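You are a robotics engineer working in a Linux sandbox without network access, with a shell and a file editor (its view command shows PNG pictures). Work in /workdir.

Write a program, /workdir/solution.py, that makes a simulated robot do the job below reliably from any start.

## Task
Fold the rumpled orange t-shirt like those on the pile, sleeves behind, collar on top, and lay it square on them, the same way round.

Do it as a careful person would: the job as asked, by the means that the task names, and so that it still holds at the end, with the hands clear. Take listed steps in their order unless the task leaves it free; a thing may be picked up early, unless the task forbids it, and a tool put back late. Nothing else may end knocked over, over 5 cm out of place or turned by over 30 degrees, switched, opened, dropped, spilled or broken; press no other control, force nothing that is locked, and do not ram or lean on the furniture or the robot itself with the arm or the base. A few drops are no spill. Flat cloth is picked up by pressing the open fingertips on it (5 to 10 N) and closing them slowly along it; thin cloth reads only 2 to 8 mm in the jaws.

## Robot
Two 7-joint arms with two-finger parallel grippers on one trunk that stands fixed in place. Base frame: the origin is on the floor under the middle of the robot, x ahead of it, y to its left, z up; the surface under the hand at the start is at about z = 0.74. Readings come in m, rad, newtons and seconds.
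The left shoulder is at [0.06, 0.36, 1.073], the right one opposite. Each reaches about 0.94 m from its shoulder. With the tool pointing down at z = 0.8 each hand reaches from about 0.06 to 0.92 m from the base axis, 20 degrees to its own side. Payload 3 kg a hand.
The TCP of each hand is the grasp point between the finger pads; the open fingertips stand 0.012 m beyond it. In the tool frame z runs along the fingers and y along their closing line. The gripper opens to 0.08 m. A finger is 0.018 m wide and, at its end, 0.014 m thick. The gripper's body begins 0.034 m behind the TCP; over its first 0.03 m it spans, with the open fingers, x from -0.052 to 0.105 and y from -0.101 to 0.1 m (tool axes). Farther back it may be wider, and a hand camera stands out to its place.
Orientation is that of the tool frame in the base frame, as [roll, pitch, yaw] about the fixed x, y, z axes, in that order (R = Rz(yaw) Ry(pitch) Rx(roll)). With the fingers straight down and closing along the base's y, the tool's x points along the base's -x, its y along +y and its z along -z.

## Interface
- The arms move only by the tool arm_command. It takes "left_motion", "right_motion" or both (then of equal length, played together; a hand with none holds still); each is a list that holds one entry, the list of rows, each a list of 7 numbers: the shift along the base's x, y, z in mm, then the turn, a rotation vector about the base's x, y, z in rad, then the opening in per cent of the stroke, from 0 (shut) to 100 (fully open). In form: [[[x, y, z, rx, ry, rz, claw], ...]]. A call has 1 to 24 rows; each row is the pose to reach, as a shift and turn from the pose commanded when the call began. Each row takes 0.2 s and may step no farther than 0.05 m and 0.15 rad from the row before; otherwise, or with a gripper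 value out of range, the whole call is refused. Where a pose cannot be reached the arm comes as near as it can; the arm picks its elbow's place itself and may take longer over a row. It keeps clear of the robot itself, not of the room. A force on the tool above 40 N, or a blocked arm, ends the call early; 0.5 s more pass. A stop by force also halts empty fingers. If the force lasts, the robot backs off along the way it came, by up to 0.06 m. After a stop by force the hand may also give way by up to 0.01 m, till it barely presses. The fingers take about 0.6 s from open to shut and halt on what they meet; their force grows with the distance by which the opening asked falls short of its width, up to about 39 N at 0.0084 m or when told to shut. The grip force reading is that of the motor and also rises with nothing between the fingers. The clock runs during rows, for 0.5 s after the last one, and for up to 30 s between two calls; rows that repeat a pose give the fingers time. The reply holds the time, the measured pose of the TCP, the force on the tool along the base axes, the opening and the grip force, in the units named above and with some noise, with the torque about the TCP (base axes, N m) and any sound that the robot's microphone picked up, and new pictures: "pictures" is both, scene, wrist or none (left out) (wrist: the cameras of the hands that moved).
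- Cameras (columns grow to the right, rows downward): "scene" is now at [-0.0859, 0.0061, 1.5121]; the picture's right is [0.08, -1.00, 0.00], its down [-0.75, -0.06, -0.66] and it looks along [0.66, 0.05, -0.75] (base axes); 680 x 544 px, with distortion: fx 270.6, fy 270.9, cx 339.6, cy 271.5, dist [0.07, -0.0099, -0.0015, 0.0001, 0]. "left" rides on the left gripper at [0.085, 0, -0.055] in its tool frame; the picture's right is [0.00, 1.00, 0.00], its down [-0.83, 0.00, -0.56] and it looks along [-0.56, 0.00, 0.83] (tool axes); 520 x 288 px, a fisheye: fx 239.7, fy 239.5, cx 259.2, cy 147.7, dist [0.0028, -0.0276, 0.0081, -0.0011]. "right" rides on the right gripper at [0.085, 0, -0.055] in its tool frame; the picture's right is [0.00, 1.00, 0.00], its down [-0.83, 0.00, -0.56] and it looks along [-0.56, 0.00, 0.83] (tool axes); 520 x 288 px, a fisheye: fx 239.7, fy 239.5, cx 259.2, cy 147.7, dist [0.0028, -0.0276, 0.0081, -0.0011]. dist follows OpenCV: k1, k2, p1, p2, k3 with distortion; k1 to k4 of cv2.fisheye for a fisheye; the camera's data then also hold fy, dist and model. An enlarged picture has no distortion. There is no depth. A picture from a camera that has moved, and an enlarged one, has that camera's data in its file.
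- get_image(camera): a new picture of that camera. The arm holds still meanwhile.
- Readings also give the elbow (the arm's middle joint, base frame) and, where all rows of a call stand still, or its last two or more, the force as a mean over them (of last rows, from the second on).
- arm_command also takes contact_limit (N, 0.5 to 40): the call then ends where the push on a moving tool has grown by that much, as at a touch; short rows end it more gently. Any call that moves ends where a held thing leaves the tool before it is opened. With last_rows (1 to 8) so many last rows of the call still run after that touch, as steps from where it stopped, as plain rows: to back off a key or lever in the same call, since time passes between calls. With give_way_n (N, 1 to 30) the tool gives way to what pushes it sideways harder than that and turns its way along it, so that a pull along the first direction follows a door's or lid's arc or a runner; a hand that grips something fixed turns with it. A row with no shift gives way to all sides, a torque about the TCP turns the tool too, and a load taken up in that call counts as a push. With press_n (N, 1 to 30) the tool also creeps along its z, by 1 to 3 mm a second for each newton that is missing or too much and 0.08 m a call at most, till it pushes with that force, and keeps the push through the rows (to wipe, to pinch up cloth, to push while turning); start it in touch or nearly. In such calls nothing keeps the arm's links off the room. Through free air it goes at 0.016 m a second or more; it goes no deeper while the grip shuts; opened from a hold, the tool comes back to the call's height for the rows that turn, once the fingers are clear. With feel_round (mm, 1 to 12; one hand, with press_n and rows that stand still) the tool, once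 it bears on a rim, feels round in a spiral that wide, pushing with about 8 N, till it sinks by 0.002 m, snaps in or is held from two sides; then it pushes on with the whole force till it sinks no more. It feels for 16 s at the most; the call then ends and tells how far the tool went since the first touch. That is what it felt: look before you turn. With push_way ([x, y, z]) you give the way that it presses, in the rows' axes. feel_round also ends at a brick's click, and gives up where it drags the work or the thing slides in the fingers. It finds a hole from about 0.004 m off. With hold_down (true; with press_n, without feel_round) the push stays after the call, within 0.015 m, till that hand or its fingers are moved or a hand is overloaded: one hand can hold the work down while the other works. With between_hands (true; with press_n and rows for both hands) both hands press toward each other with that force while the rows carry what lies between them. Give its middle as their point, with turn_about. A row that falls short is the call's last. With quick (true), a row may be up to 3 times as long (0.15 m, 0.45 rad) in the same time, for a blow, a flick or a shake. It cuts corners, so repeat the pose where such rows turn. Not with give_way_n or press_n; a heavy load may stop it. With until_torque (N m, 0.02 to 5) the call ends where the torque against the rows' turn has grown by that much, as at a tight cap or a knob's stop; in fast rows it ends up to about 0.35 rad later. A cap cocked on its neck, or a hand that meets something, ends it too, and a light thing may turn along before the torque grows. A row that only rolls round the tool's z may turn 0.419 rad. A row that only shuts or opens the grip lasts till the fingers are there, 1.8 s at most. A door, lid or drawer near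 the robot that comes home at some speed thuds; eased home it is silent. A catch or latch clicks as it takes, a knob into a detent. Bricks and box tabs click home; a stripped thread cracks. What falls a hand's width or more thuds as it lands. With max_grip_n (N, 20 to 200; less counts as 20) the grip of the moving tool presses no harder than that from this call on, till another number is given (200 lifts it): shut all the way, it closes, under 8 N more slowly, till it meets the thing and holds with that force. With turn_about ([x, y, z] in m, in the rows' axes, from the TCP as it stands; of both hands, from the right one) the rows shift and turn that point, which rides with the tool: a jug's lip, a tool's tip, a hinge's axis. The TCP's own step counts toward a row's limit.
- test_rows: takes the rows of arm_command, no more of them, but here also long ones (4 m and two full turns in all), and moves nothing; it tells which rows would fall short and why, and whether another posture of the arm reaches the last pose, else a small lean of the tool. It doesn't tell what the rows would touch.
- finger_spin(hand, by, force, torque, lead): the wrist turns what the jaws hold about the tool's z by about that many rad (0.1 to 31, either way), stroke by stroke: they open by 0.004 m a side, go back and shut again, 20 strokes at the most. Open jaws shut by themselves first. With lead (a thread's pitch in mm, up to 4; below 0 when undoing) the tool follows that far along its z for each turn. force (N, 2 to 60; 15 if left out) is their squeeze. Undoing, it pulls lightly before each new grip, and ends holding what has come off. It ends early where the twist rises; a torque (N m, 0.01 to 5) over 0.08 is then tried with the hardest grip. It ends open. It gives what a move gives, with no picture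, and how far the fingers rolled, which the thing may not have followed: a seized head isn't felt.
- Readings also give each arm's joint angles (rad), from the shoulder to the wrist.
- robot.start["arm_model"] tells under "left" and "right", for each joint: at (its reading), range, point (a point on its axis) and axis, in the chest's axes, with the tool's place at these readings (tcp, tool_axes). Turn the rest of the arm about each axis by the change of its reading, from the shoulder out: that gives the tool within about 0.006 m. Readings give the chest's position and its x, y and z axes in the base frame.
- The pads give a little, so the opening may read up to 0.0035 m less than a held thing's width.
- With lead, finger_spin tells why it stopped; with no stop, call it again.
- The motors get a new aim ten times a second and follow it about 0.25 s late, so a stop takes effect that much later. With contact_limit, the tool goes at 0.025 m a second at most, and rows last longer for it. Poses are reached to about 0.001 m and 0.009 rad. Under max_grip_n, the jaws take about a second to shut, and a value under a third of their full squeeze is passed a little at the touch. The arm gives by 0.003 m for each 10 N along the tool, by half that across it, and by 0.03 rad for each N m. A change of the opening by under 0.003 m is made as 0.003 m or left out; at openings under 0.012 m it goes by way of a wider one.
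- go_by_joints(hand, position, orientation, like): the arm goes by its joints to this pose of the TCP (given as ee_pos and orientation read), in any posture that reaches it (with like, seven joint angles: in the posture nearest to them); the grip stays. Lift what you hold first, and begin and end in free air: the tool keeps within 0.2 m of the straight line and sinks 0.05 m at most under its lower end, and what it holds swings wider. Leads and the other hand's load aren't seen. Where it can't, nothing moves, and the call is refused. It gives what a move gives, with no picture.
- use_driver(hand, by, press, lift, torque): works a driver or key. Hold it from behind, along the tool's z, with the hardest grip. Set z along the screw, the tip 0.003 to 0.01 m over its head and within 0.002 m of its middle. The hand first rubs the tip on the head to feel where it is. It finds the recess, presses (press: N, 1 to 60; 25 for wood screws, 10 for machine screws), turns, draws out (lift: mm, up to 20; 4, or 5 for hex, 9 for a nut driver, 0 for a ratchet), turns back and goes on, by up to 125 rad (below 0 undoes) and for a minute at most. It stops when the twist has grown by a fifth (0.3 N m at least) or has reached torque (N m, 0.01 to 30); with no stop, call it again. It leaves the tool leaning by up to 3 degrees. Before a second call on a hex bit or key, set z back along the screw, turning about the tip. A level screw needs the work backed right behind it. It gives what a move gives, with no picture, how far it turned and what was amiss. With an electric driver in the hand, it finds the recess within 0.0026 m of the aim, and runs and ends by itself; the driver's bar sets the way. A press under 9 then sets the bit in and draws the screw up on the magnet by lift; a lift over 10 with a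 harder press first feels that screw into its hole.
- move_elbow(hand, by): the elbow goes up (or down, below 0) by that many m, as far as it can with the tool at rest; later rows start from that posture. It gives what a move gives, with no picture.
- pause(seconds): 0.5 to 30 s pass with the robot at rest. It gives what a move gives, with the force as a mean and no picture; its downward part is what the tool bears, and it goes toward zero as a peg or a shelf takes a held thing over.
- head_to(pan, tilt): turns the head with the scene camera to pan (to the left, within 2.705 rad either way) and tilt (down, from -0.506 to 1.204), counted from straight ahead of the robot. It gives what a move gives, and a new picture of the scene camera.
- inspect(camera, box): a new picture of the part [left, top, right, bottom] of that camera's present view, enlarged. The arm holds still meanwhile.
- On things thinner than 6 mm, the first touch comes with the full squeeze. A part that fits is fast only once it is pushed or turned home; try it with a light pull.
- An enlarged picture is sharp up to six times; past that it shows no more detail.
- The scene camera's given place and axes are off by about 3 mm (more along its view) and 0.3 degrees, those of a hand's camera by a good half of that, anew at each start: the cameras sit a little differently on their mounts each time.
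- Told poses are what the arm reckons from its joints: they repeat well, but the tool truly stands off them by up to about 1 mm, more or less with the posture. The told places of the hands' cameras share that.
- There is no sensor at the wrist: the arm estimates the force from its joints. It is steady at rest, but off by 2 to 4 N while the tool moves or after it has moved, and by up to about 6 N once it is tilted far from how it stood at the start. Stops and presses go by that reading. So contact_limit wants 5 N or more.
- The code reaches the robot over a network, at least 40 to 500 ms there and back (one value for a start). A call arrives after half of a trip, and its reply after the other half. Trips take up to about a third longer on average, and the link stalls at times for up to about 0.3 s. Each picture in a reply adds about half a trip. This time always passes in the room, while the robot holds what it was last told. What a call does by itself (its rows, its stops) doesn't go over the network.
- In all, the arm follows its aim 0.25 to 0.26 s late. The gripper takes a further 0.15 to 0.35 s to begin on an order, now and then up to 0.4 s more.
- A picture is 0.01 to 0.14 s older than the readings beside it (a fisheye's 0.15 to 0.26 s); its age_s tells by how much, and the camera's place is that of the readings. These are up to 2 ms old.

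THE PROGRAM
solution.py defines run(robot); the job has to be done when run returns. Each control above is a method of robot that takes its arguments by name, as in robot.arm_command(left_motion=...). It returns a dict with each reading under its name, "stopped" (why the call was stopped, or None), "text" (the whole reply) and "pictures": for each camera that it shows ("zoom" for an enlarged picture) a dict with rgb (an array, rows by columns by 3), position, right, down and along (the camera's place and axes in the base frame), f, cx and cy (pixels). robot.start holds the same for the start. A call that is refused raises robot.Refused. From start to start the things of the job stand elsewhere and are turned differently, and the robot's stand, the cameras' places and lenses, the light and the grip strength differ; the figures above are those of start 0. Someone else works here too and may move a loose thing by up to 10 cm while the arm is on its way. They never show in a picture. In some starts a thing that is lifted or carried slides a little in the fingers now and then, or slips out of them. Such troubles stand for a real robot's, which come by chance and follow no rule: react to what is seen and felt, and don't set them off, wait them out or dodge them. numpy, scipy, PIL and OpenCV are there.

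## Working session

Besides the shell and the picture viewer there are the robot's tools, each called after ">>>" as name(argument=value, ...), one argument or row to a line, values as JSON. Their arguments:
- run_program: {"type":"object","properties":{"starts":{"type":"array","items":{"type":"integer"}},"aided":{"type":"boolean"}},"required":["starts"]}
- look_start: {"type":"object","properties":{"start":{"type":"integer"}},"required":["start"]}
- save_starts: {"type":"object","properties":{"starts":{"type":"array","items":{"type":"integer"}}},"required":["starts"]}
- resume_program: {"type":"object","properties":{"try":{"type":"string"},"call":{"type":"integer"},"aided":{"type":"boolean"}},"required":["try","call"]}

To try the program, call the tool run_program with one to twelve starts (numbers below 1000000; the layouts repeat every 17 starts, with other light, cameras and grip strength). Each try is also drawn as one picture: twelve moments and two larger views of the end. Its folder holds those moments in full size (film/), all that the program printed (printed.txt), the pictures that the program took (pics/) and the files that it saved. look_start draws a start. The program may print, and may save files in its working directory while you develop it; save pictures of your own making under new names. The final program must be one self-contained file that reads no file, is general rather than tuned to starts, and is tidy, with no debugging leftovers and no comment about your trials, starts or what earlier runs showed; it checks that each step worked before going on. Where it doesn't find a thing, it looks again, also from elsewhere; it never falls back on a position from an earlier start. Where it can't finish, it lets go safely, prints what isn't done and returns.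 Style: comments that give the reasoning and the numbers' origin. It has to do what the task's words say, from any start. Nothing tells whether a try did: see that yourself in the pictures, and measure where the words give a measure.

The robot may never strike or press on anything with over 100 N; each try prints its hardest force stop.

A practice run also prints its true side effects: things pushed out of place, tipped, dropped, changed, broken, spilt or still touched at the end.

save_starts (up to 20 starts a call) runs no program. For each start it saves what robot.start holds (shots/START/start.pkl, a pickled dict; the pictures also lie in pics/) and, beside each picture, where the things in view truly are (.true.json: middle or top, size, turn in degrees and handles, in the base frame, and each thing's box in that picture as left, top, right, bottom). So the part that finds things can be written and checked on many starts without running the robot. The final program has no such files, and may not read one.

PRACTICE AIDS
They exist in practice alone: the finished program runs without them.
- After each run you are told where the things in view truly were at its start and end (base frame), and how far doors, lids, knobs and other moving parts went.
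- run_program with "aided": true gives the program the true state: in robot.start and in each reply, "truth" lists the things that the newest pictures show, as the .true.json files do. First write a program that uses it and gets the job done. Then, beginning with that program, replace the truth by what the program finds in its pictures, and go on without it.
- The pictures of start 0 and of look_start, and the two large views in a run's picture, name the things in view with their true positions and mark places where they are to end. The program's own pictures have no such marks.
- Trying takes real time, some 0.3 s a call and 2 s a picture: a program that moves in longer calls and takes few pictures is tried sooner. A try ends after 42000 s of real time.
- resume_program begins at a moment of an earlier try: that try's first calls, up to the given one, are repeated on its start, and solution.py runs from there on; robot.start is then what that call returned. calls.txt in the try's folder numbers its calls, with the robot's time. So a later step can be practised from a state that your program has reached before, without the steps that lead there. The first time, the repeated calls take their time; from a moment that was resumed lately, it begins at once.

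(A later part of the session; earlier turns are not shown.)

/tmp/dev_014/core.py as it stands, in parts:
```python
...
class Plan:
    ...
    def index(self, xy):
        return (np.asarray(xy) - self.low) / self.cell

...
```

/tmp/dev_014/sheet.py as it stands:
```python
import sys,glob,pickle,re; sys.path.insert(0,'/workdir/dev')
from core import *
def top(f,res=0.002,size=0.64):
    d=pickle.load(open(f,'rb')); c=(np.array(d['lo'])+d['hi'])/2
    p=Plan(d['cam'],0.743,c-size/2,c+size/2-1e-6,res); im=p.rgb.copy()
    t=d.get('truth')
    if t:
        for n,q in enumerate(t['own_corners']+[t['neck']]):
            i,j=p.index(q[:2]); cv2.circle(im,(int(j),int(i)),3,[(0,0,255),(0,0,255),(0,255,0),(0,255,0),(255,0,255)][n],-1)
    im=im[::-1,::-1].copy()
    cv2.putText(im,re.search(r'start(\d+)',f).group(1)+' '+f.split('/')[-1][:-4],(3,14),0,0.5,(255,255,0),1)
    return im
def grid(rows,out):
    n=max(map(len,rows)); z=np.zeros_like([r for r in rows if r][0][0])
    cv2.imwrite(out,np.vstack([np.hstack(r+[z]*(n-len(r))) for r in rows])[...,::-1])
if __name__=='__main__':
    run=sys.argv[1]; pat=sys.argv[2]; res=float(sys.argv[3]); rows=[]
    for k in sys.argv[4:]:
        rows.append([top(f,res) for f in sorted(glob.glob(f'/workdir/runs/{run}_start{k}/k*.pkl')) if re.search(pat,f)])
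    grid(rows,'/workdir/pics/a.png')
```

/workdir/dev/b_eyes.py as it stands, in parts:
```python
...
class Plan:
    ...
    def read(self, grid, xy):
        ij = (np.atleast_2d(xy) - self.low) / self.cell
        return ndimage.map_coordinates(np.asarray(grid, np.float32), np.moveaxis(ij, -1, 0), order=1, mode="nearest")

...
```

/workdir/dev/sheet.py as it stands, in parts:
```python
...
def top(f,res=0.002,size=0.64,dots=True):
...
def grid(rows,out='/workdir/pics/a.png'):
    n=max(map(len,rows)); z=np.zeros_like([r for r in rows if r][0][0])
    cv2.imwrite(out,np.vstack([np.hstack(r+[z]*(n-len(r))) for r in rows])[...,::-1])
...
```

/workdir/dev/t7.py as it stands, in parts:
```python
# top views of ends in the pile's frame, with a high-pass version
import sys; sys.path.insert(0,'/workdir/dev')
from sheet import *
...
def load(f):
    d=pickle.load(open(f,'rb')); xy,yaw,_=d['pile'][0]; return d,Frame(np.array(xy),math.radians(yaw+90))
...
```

View /workdir/pics/b.png

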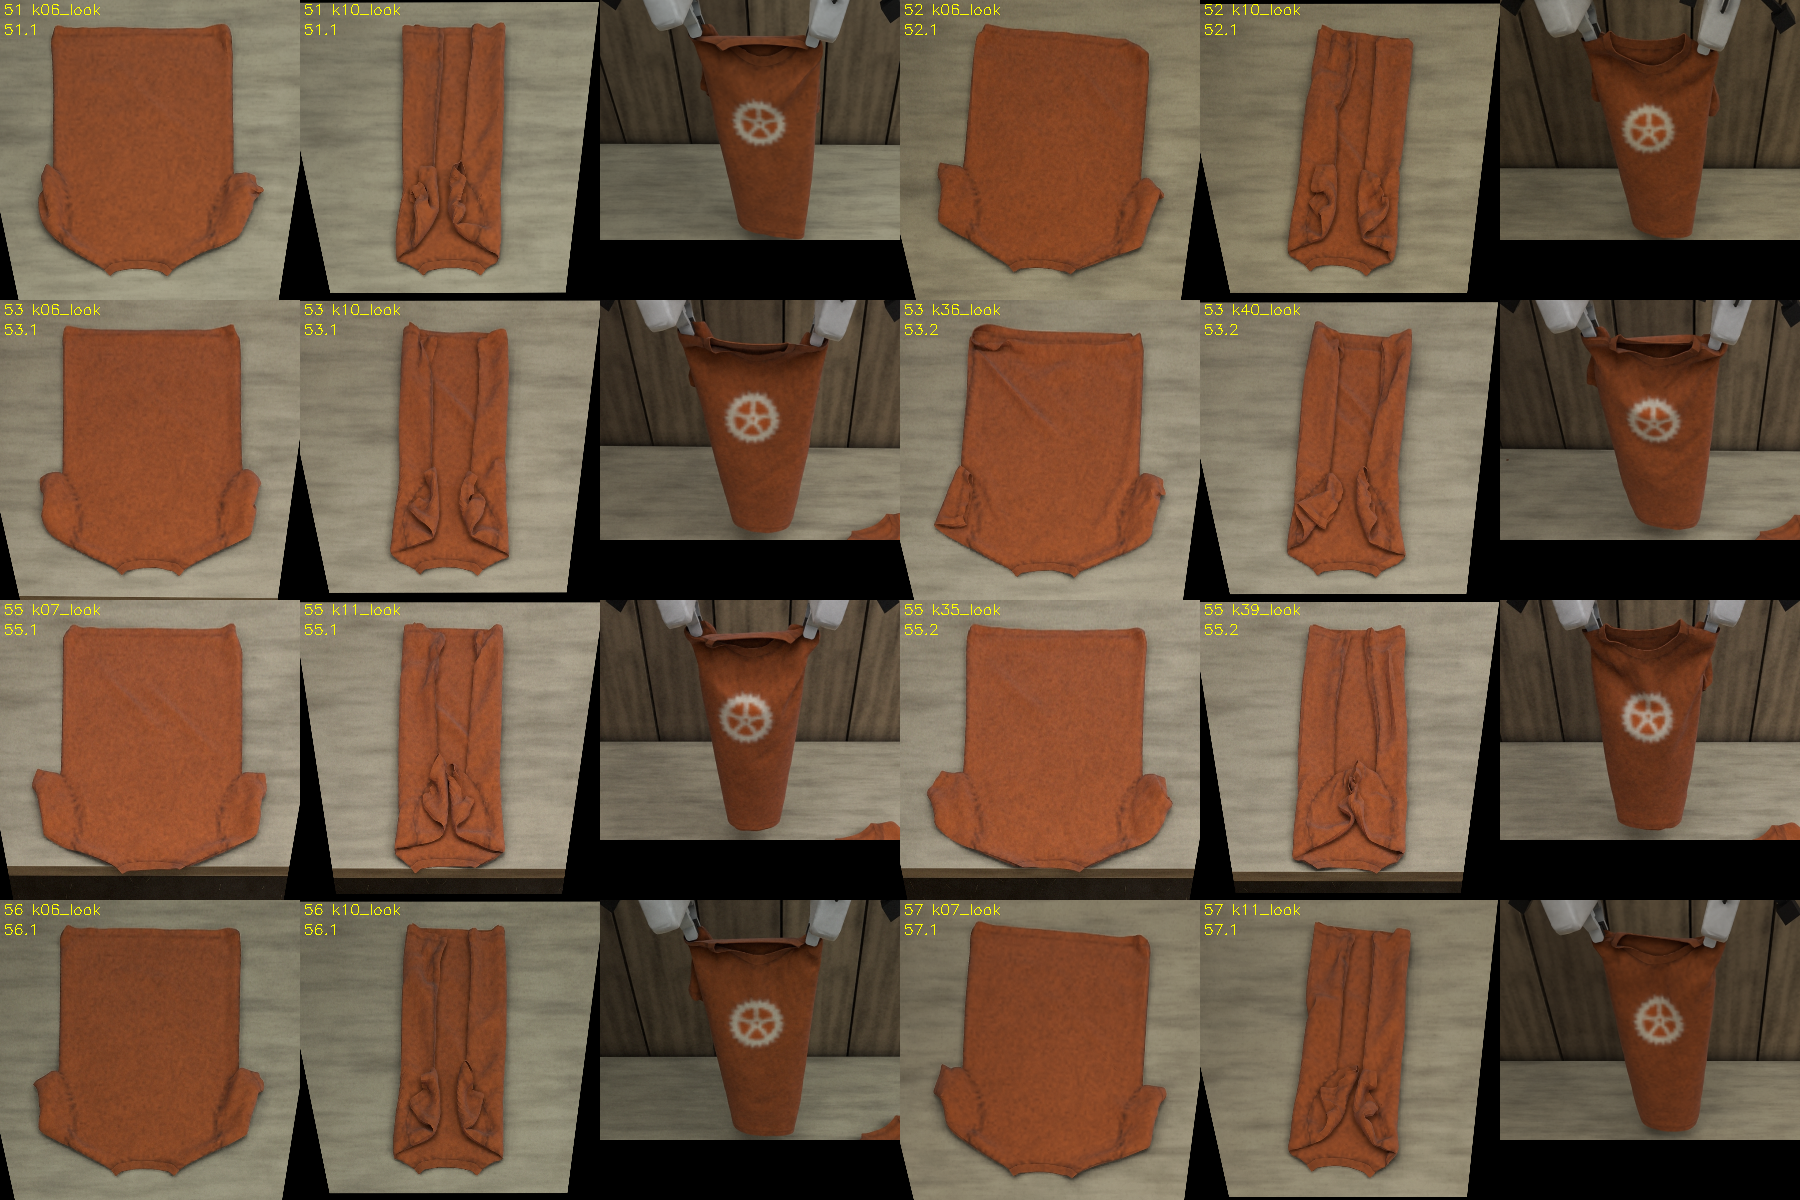

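View /workdir/pics/c.png

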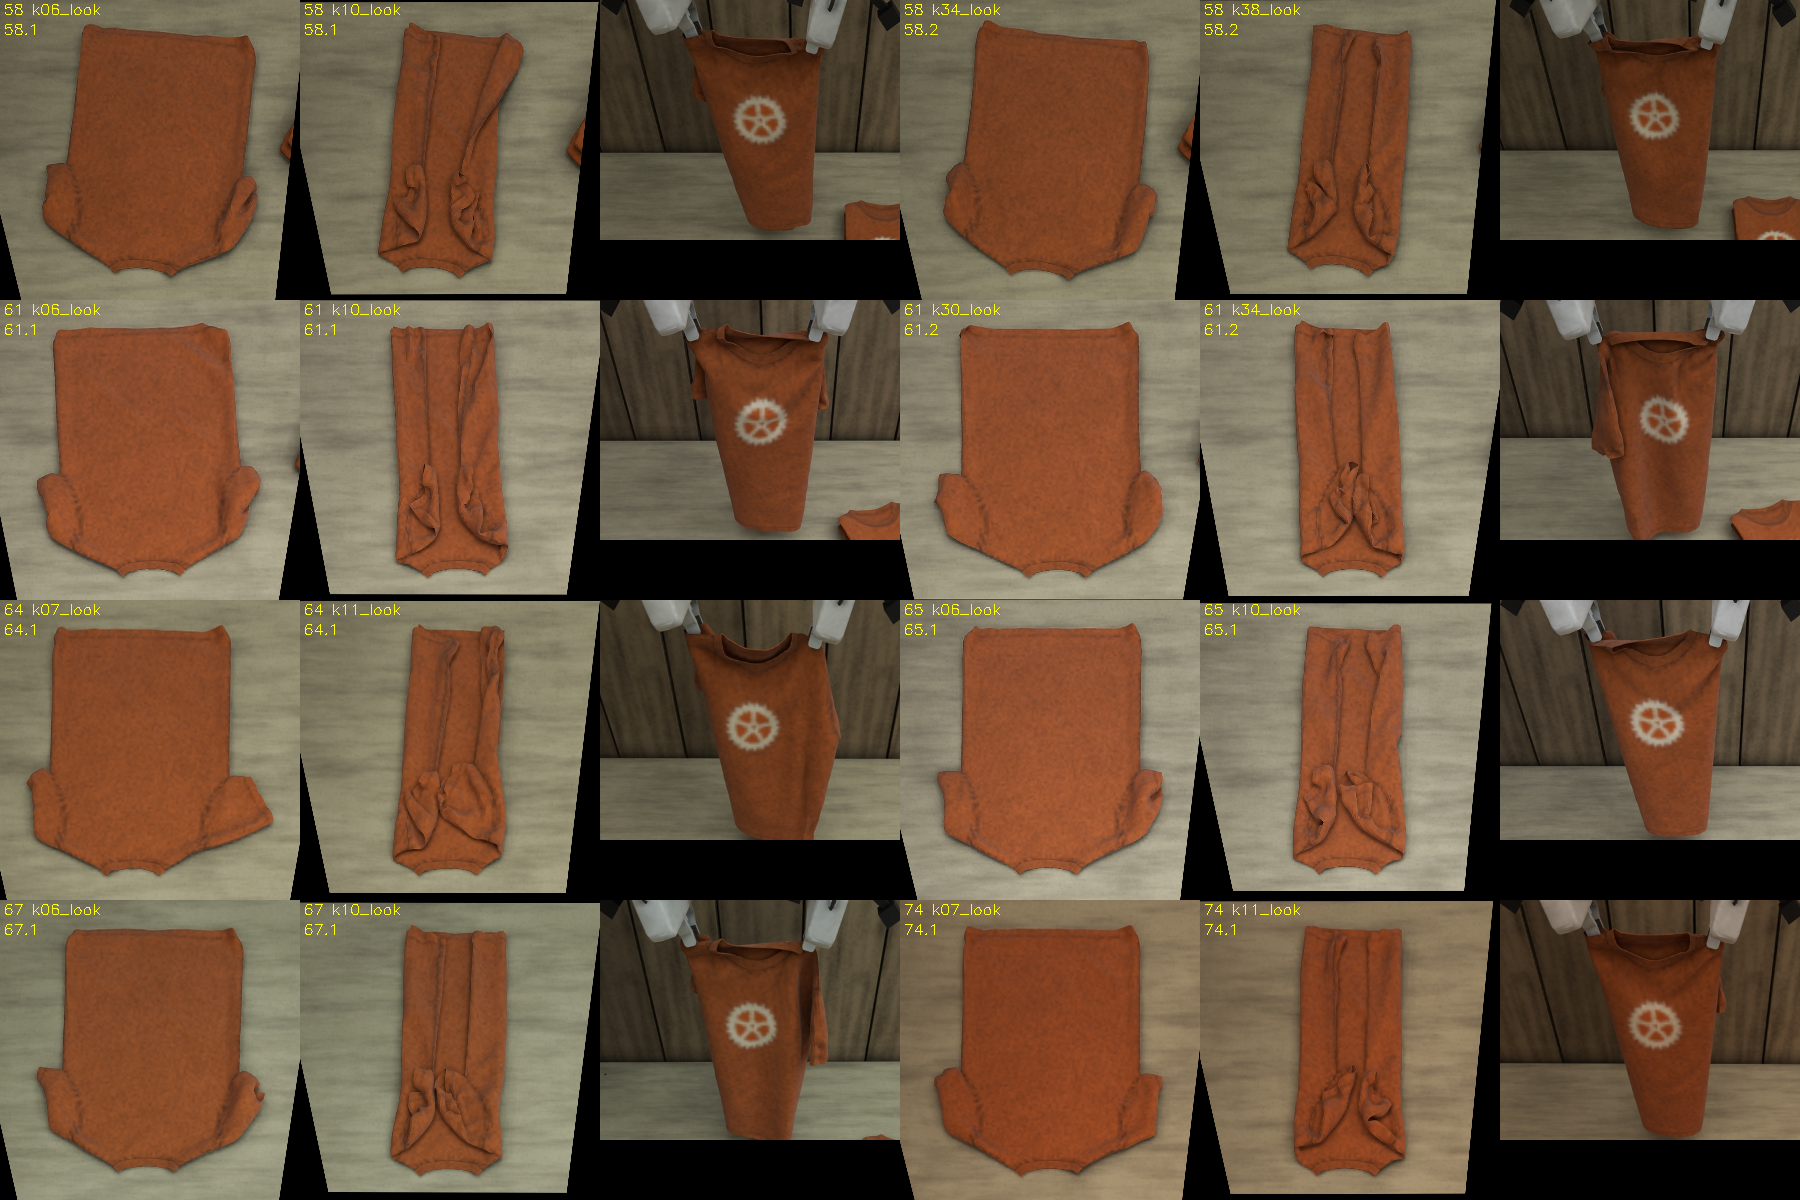

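```bash
cd /workdir; cat > dev/t12.py <<'EOF'
import sys,glob,re
for run in sys.argv[1:]:
  for d in sorted(glob.glob(f'/workdir/runs/{run}_start*')):
    L=open(d+'/full.txt').read().split('\n'); th=''; n=0; s=''; want=False
    for i,l in enumerate(L):
        if 'thickness' in l: th=re.sub(r"[{}':a-z]",'',l.split('}')[0]).strip()
        if l.startswith('lift'):
            n+=1; s=f"{d.split('/')[-1]}.{n} {l} th {th}"; want=True
            for m in L[i:i+12]:
                if m.startswith('['): s+=' | gaps '+' '.join(re.findall(r'gap=([\d.]+)',m)); break
        if l.startswith('lower end'): s+=' | '+l[10:]
        if l.startswith('laid') and want: print(s,'| sh',l.split('shading')[1] if 'shading' in l else ''); want=False
EOF
python3 dev/t12.py 033 034 035
```

```text
034_start20.1 lift 0.076 -0.073 0.195 -0.005 [0.0022, 0.004] th 3.8,  3.8 | gaps 0.0022 0.0035 | -0.01 width 0.146 z 0.019 | -0.005 width 0.143 z 0.018 | sh 
034_start21.1 lift 0.062 -0.076 0.2 -0.03 [0.0023, 0.0023] th 3.0 | gaps 0.0023 0.0019 | -0.008 width 0.099 z 0.036 | -0.006 width 0.1 z 0.037 | sh 
034_start28.1 lift 0.062 -0.073 0.198 -0.033 [0.002, 0.0023] th 3.2,  3.0 | gaps 0.002 0.0023 | -0.046 width 0.137 z 0.006 | -0.04 width 0.133 z 0.013 | sh 
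034_start35.1 lift 0.062 -0.073 0.192 -0.018 [0.0023, 0.0023] th 3.4 | gaps 0.0023 0.0023 | -0.014 width 0.128 z -0.016 | -0.01 width 0.12 z -0.011 | sh 
034_start41.1 lift 0.081 -0.07 0.205 -0.022 [0.0041, 0.0067] th 3.7,  3.5 | gaps 0.004 0.0035 | -0.01 width 0.145 z 0.046 | -0.007 width 0.142 z 0.053 | sh 
034_start42.1 lift 0.077 -0.065 0.199 0.004 [0.006, 0.0024] th 3.8,  3.9 | gaps 0.0033 0.0024 | -0.0 width 0.129 z 0.05 | -0.0 width 0.127 z 0.051 | sh 
034_start46.1 lift 0.076 -0.066 0.197 -0.01 [0.0022, 0.0066] th 4.0,  4.0 | gaps 0.0022 0.0035 | -0.026 width 0.144 z 0.05 | -0.019 width 0.134 z 0.054 | sh 
034_start49.1 lift 0.081 -0.066 0.205 -0.012 [0.003, 0.0065] th 4.2,  3.7 | gaps 0.003 0.0018 | -0.008 width 0.145 z 0.019 | -0.005 width 0.141 z 0.02 | sh 
035_start51.1 lift 0.074 -0.075 0.187 -0.02 [0.003, 0.0068] th 3.8,  3.7 | gaps 0.0027 0.003 | -0.021 width 0.147 z 0.039 | -0.012 width 0.141 z 0.033 | sh  0.039 0.027
035_start52.1 lift 0.075 -0.061 0.193 -0.006 [0.002, 0.0053] th 4.0,  3.6 | gaps 0.002 0.0024 | -0.015 width 0.14 z 0.029 | -0.011 width 0.134 z 0.028 | sh  0.035 0.028
035_start53.1 lift 0.084 -0.065 0.212 -0.019 [0.0023, 0.003] th 3.8,  4.3 | gaps 0.0023 0.0026 | -0.012 width 0.131 z 0.052 | -0.008 width 0.131 z 0.056 | sh  0.026 0.028
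035_start53.2 lift 0.083 -0.066 0.211 -0.008 [0.0023, 0.0036] th 4.2,  4.2 | gaps 0.0023 0.0033 | -0.012 width 0.148 z 0.058 | -0.009 width 0.146 z 0.063 | sh  0.035 0.028
035_start55.1 lift 0.076 -0.068 0.196 -0.001 [0.0065, 0.0065] th 4.0 | gaps 0.0025 0.0036 | -0.005 width 0.119 z 0.052 | -0.002 width 0.119 z 0.06 | sh  0.044 0.027
035_start55.2 lift 0.078 -0.066 0.201 -0.002 [0.0025, 0.0029] th 3.7,  4.0 | gaps 0.0025 0.0025 | 0.013 width 0.143 z 0.053 | 0.008 width 0.143 z 0.058 | sh  0.037 0.027
035_start56.1 lift 0.077 -0.069 0.197 -0.024 [0.0022, 0.0075] th 3.8,  3.6 | gaps 0.0022 0.0037 | -0.008 width 0.138 z 0.035 | -0.004 width 0.136 z 0.041 | sh  0.034 0.029
035_start57.1 lift 0.076 -0.071 0.196 -0.022 [0.0044, 0.0065] th 3.8,  4.2 | gaps 0.0041 0.0041 | -0.0 width 0.136 z 0.041 | 0.001 width 0.134 z 0.038 | sh  0.029 0.028
035_start58.1 lift 0.081 -0.063 0.205 0.041 [0.0023, 0.0039] th 3.7,  3.8 | gaps 0.0023 0.0035 | -0.028 width 0.154 z 0.049 | -0.021 width 0.145 z 0.049 | sh  0.027 0.03
035_start58.2 lift 0.075 -0.064 0.195 0.002 [0.0039, 0.0031] th 4.1 | gaps 0.0035 0.0031 | 0.003 width 0.148 z 0.047 | 0.001 width 0.146 z 0.048 | sh  0.063 0.03
035_start61.1 lift 0.079 -0.07 0.201 0.012 [0.0029, 0.0029] th 4.2,  3.5 | gaps 0.0024 0.0026 | -0.011 width 0.151 z 0.035 | -0.008 width 0.144 z 0.034 | sh  0.07 0.029
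035_start61.2 lift 0.074 -0.074 0.186 0.013 [0.0022, 0.0066] th 4.2,  3.4 | gaps 0.0022 0.0057 | 0.002 width 0.147 z -0.015 | -0.0 width 0.152 z -0.006 | sh  0.063 0.029
035_start64.1 lift 0.077 -0.066 0.199 0.013 [0.002, 0.002] th 4.2,  4.2 | gaps 0.002 0.002 | -0.036 width 0.181 z 0.011 | -0.026 width 0.169 z 0.01 | sh  0.029 0.028
035_start65.1 lift 0.079 -0.065 0.201 0.005 [0.0025, 0.0029] th 3.6,  4.0 | gaps 0.0022 0.0029 | -0.015 width 0.142 z 0.033 | -0.009 width 0.138 z 0.039 | sh  0.031 0.028
035_start67.1 lift 0.077 -0.065 0.198 -0.041 [0.0065, 0.0065] th 3.9,  3.8 | gaps 0.0025 0.0021 | -0.002 width 0.136 z -0.012 | 0.002 width 0.137 z -0.011 | sh  0.038 0.027
035_start74.1 lift 0.078 -0.071 0.2 -0.005 [0.0023, 0.0038] th 4.2,  4.0 | gaps 0.0023 0.0034 | -0.018 width 0.14 z 0.031 | -0.012 width 0.133 z 0.036 | sh  0.029 0.029
```

```bash
cd /workdir; for r in runs/0[23]*; do echo -n "$r: "; grep -m1 '^VAR' $r/full.txt | cut -c1-150; echo; done 2>/dev/null | grep -v '^$' | grep -E "03[0-4]" | cut -c1-190
```

```text
runs/030_start34: 
runs/030_start35: 
runs/030_start36: 
runs/030_start37: 
runs/030_start38: 
runs/030_start40: 
runs/030_start41: 
runs/030_start42: 
runs/030_start46: 
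runs/030_start48: 
runs/030_start49: 
runs/030_start50: 
runs/031_start41: 
runs/032_start1: 
runs/033_start1: 
runs/034_start17: VAR 0 {'pin': 0.062, 'pin_lean': 0.28, 'deep': 0.005, 'splay': 0.28, 'spread': 0.01, 'land': 0.068, 'back': 0.45, 'rounds': 5}
runs/034_start20: VAR 3 {'spread': 0.024, 'splay': 0.42, 'back': 0.45, 'rounds': 5}
runs/034_start21: VAR 4 {'pin': 0.062, 'pin_lean': 0.28, 'deep': 0.005, 'splay': 0.28, 'spread': 0.01, 'land': 0.068, 'back': 0.25, 'rounds': 5}
runs/034_start22: VAR 5 {'pin': 0.062, 'pin_lean': 0.28, 'deep': 0.005, 'splay': 0.5, 'spread': 0.016, 'land': 0.068, 'back': 0.25, 'rounds': 5}
runs/034_start26: VAR 9 {'pin': 0.062, 'pin_lean': 0.28, 'deep': 0.005, 'splay': 0.28, 'spread': 0.01, 'land': 0.068, 'back': 0.45, 'rounds': 5}
runs/034_start28: VAR 11 {'pin': 0.062, 'pin_lean': 0.28, 'deep': 0.005, 'splay': 0.5, 'spread': 0.016, 'land': 0.068, 'back': 0.45, 'rounds': 5}
runs/034_start35: VAR 1 {'pin': 0.062, 'pin_lean': 0.28, 'deep': 0.005, 'splay': 0.5, 'spread': 0.016, 'land': 0.068, 'back': 0.45, 'rounds': 5}
runs/034_start36: VAR 2 {'spread': 0.02, 'narrow': 0.02, 'back': 0.45, 'rounds': 5}
runs/034_start41: VAR 7 {'spread': 0.02, 'narrow': 0.02, 'back': 0.25, 'rounds': 5}
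runs/034_start42: VAR 8 {'spread': 0.024, 'splay': 0.42, 'back': 0.25, 'rounds': 5}
runs/034_start46: VAR 12 {'spread': 0.02, 'narrow': 0.02, 'back': 0.45, 'rounds': 5}
runs/034_start49: VAR 15 {'spread': 0.024, 'splay': 0.42, 'back': 0.45, 'rounds': 5}
```

```bash
cd /workdir; cat > dev/t13.py <<'EOF'
# upper part of the hang pictures
import sys; sys.path.insert(0,'/workdir/dev')
from t7 import *
run=sys.argv[1]; tiles=[]
for k in sys.argv[2:]:
    k,_,n=k.partition('.')
    f=sorted(glob.glob(f'/workdir/runs/{run}_start{k}/k*_raw.pkl'))[int(n or 1)-1]
    r=pickle.load(open(f,'rb'))['cam']['rgb']; h,w=r.shape[:2]
    r=cv2.resize(r[:int(h*.62),int(w*.2):int(w*.88)],(600,440),interpolation=cv2.INTER_AREA)
    r=np.clip(r*1.5,0,255).astype(np.uint8)
    cv2.putText(r,f"{k}.{n}",(3,24),0,0.7,(255,255,0),2); tiles.append(r)
grid([tiles[i:i+3] for i in range(0,len(tiles),3)])
EOF
python3 dev/t13.py 035 55.1 61.1 55.2 51.1 58.2 67.1 57.1 65.1 74.1 53.1 58.1 56.1; grep -n "inset" dev/old/v30/*.py dev/old/v34/*.py | cut -c1-220
```

```text
dev/old/v30/d_job.py:3:BITE = 0.034         # cloth that a pinch gathers from the edge: the 16 mm inset and half of the opening
dev/old/v30/d_job.py:213:        half = max(HALF_HOLD, np.ptp(uv[uv[:, 1] < 0, 0]) / 2 - VAR["inset"])
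dev/old/v30/d_job.py:420:VAR.update(attempts=1, hem_v=0.045, hem_line=0.088, line=0.094, drawn=0.022, inset=0.022, spread=0.014, hem=0.082, land=0.066, rise=0.02, near=0.29)  #DEV
dev/old/v34/d_job.py:3:BITE = 0.034         # cloth that a pinch gathers from the edge: the 16 mm inset and half of the opening
dev/old/v34/d_job.py:214:        half = max(HALF_HOLD, np.ptp(uv[uv[:, 1] < 0, 0]) / 2 - VAR["inset"])
dev/old/v34/d_job.py:438:VAR.update(rounds=24, flap_sweep=0.0, attempts=1, hem_v=0.045, hem_line=0.089, line=0.093, drawn=0.022, inset=0.022, spread=0.018, splay=0.28, pin_lean=0, pin=0, deep=0, narrow=0, back=0.25, hem=
```

View /workdir/pics/a.png

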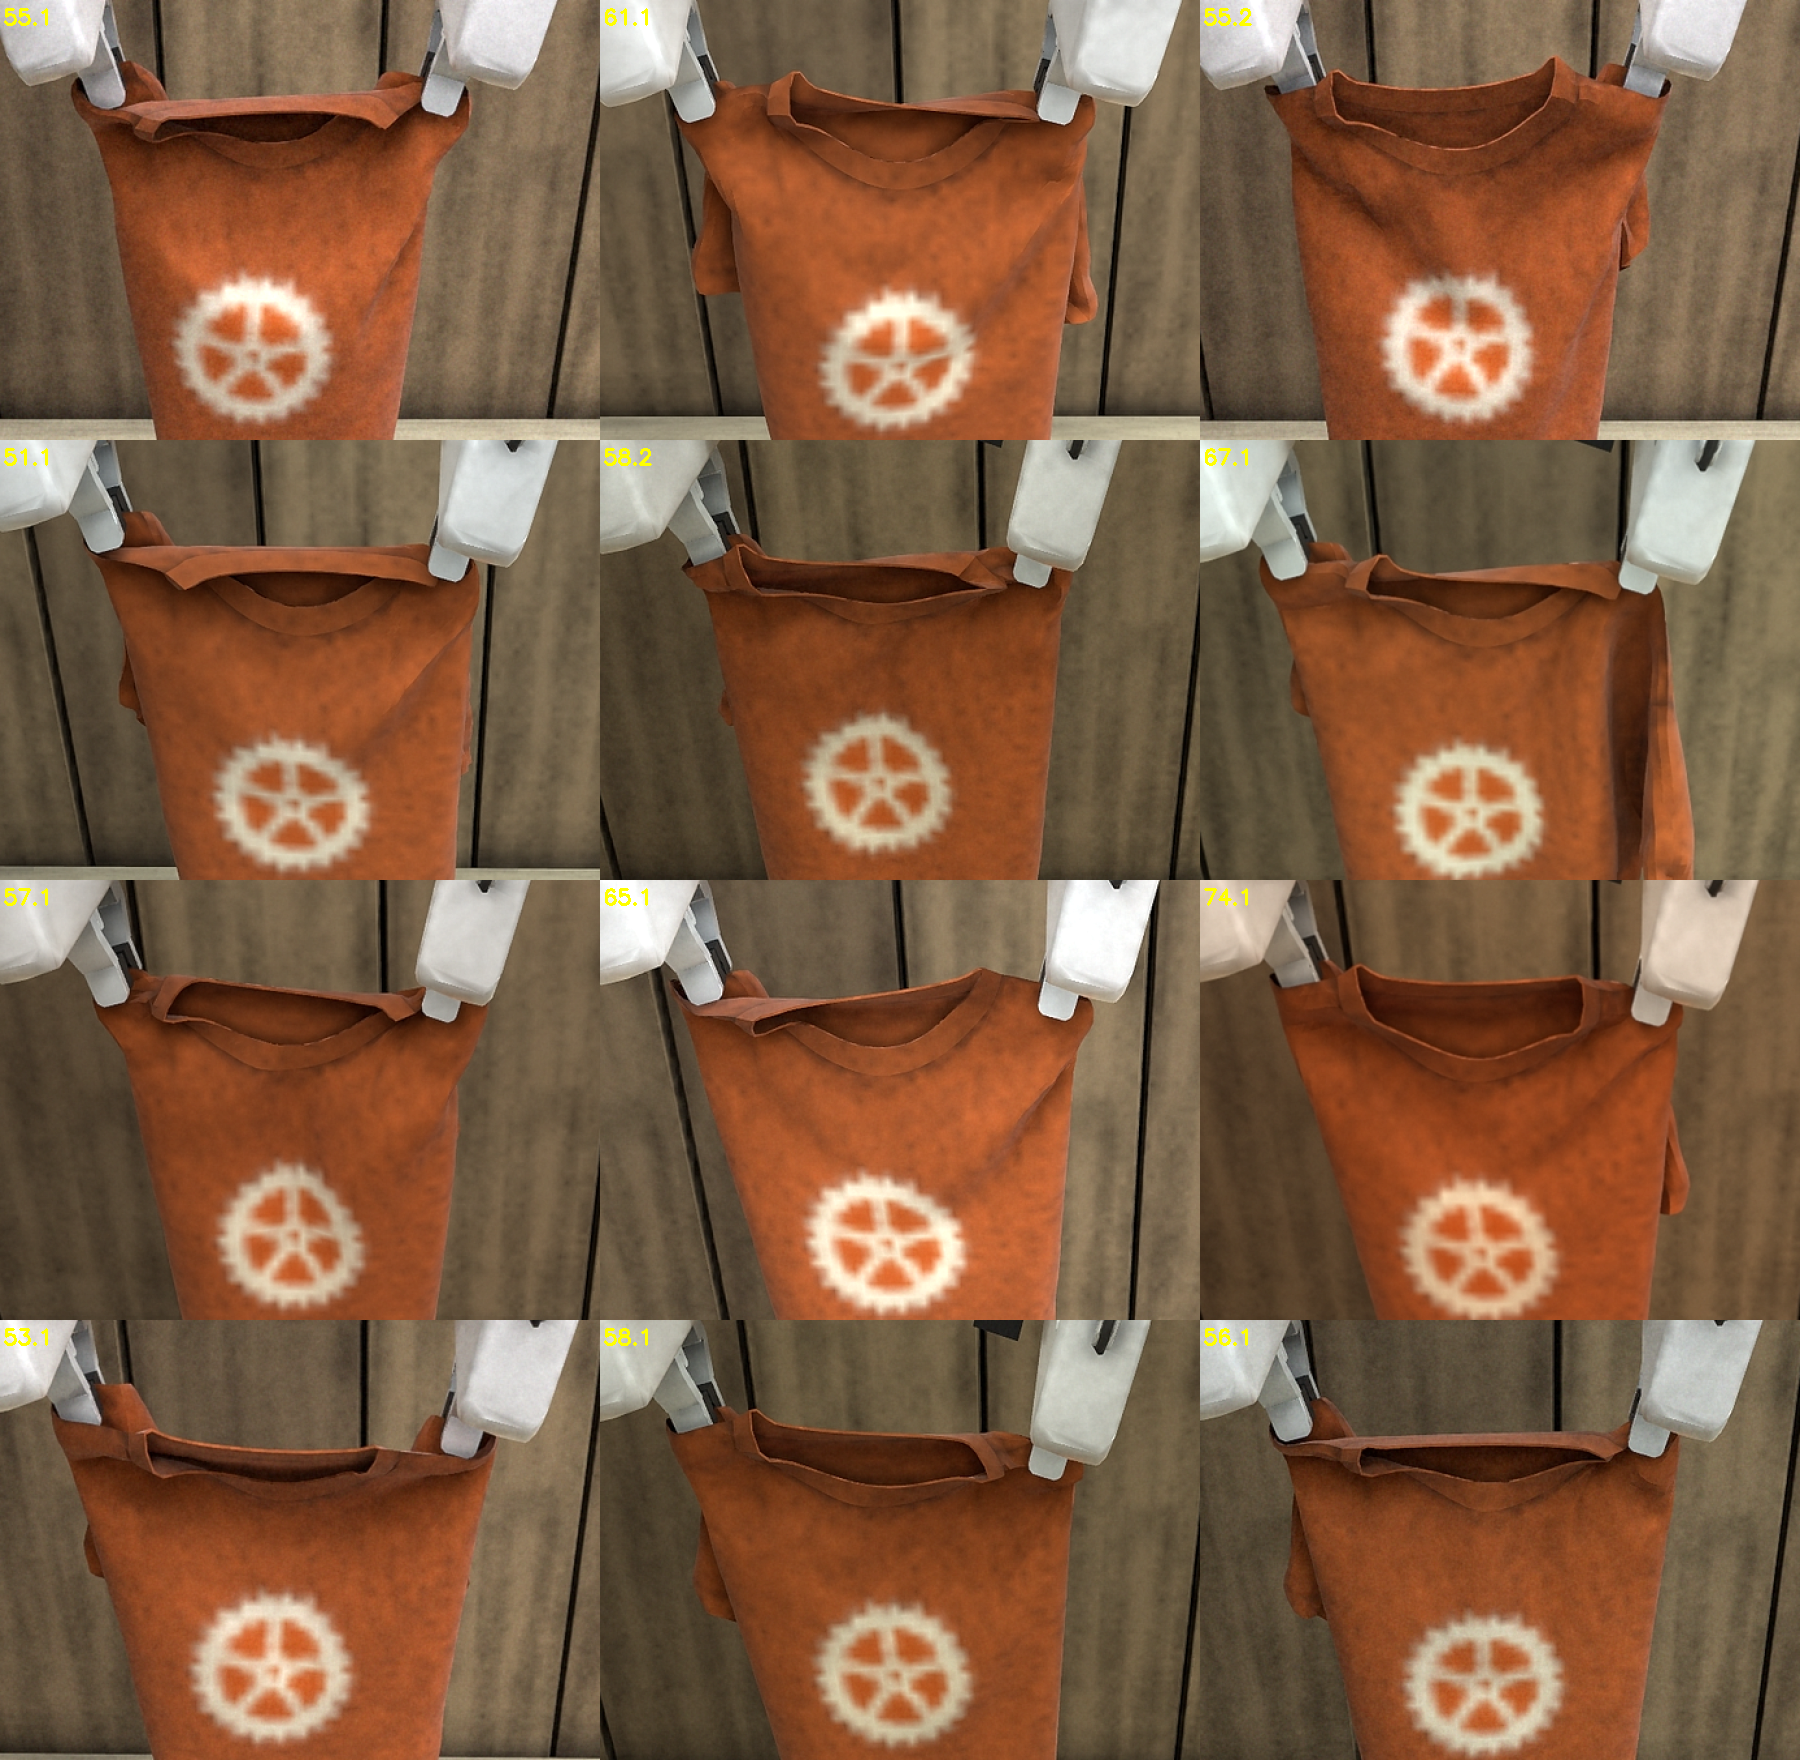

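```bash
cd /workdir; for k in 53 55 58 61 74; do echo "== $k"; sed -n '/^RESTART/,$p' runs/035_start$k/full.txt | grep -E "^(HOLD|MISHAP|ROPE|FLAT|RESTART|NOT DONE)|keep .* look" | cut -c1-60 | sed 's/\[(.*//' | tr '\n' ';'; echo; done
cat > dev/t14.py <<'EOF'
import sys; sys.path.insert(0,'/workdir/dev')
from t7 import *
import re
run=sys.argv[1]; rows=[]; N=180
for k in sys.argv[2:]:
    dd=f'/workdir/runs/{run}_start{k}'; s=open(dd+'/full.txt').read(); L=s[s.index('RESTART'):].split('\n'); row=[]; look=None
    for l in L:
        m=re.match(r'\s+keep (\d+) look',l)
        if m: look=f'{dd}/k{int(m[1]):02d}_look.pkl'
        if l.startswith(('HOLD','FLAT')):
            im=cv2.resize(top(look,0.7/N,0.7),(N,N)); cv2.putText(im,l[:14],(3,34),0,0.5,(255,255,255),1); row.append(im)
    rows+=[row[i:i+10] for i in range(0,len(row),10)]
grid(rows)
EOF
python3 dev/t14.py 035 53 55 58 61 74
```

```text
== 53
RESTART something sticks out at the shirt's side;ROPE left [ 0.636 -0.222] [-0.83 -0.56];   keep 23 look ;HOLD rope 0 ;ROPE left [0.575 0.007] [-0.91  0.41];   keep 26 look ;HOLD ends -0.05 ;   keep 27 look ;HOLD sleeves -0.57 ;   keep 28 look ;HOLD sleeves -0.71 ;MISHAP the cloth isn't in the jaws;   keep 29 look ;HOLD rope 0 ;ROPE left [ 0.588 -0.019] [-0.98  0.2 ];   keep 31 look ;HOLD ends 0.08 ;   keep 32 look ;HOLD sleeves -0.77 ;   keep 33 look ;HOLD hem -1.22 ;   keep 34 look ;HOLD hem 0.02 ;   keep 35 look ;HOLD hem 0.04 ;   keep 36 look ;FLAT 744.5;   keep 37 look ;   keep 38 look ;   keep 39 look ;   keep 40 look ;   keep 43 look ;   keep 44 look ;
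== 55
RESTART the shirt's chest or collar isn't smooth;ROPE right [ 0.697 -0.244] [-0.86 -0.51];   keep 24 look ;HOLD rope 0 ;ROPE left [ 0.65 -0.05] [-0.9  -0.43];   keep 26 look ;HOLD ends -0.07 ;   keep 28 look ;HOLD sleeves 0.57 ;   keep 29 look ;HOLD sleeves 0.44 ;   keep 30 look ;HOLD rope 0 ;ROPE left [ 0.693 -0.034] [-0.99  0.12];   keep 32 look ;HOLD ends 0.08 ;   keep 33 look ;HOLD sleeves -0.6 ;   keep 34 look ;HOLD hem -0.17 ;   keep 35 look ;FLAT 559.9;   keep 36 look ;   keep 37 look ;   keep 38 look ;   keep 39 look ;   keep 42 look ;   keep 43 look ;
== 58
RESTART the shirt doesn't lie square on the pile;ROPE right [ 0.705 -0.19 ] [-1.    0.09];   keep 23 look ;HOLD rope 0 ;ROPE left [0.588 0.052] [-0.99  0.12];   keep 25 look ;HOLD ends 0.03 ;   keep 27 look ;HOLD sleeves 0.64 ;   keep 28 look ;HOLD sleeves 0.53 ;   keep 29 look ;HOLD rope 0 ;ROPE left [0.574 0.019] [-0.98 -0.21];   keep 31 look ;HOLD ends -0.03 ;   keep 32 look ;HOLD sleeves 0.7 ;   keep 33 look ;HOLD hem 0.03 ;   keep 34 look ;FLAT 526.3;   keep 35 look ;   keep 36 look ;   keep 37 look ;   keep 38 look ;   keep 41 look ;   keep 42 look ;
== 61
RESTART the shirt's chest or collar isn't smooth;ROPE left [ 0.656 -0.211] [-0.96 -0.27];   keep 23 look ;HOLD rope 0 ;ROPE left [0.556 0.07 ] [-1.   -0.01];   keep 26 look ;HOLD ends 0.02 ;   keep 27 look ;HOLD sleeves -0.64 ;   keep 28 look ;HOLD sleeves 0.59 ;   keep 29 look ;HOLD hem 0.08 ;   keep 30 look ;FLAT 514.4;   keep 31 look ;   keep 32 look ;   keep 33 look ;   keep 34 look ;   keep 37 look ;   keep 38 look ;
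== 74
RESTART something sticks out at the shirt's side;ROPE left [ 0.517 -0.212] [-0.99  0.13];   keep 24 look ;HOLD rope 0 ;ROPE left [0.598 0.227] [-0.91 -0.42];   keep 27 look ;HOLD ends -0.17 ;   keep 28 look ;HOLD sleeves 0.8 ;   keep 29 look ;HOLD hem 0.06 ;   keep 30 look ;HOLD rope 0 face up;ROPE left [0.484 0.28 ] [ 0.03 -1.  ];   keep 31 look ;HOLD ends 0.15 ;   keep 32 look ;HOLD sleeves -0.69 ;   keep 33 look ;HOLD sleeves -0.62 ;   keep 34 look ;HOLD rope 0 ;ROPE left [0.611 0.021] [-0.99  0.1 ];   keep 36 look ;HOLD ends -0.07 ;   keep 37 look ;HOLD sleeves -0.65 ;NOT DONE the shirt could not be spread out;
```

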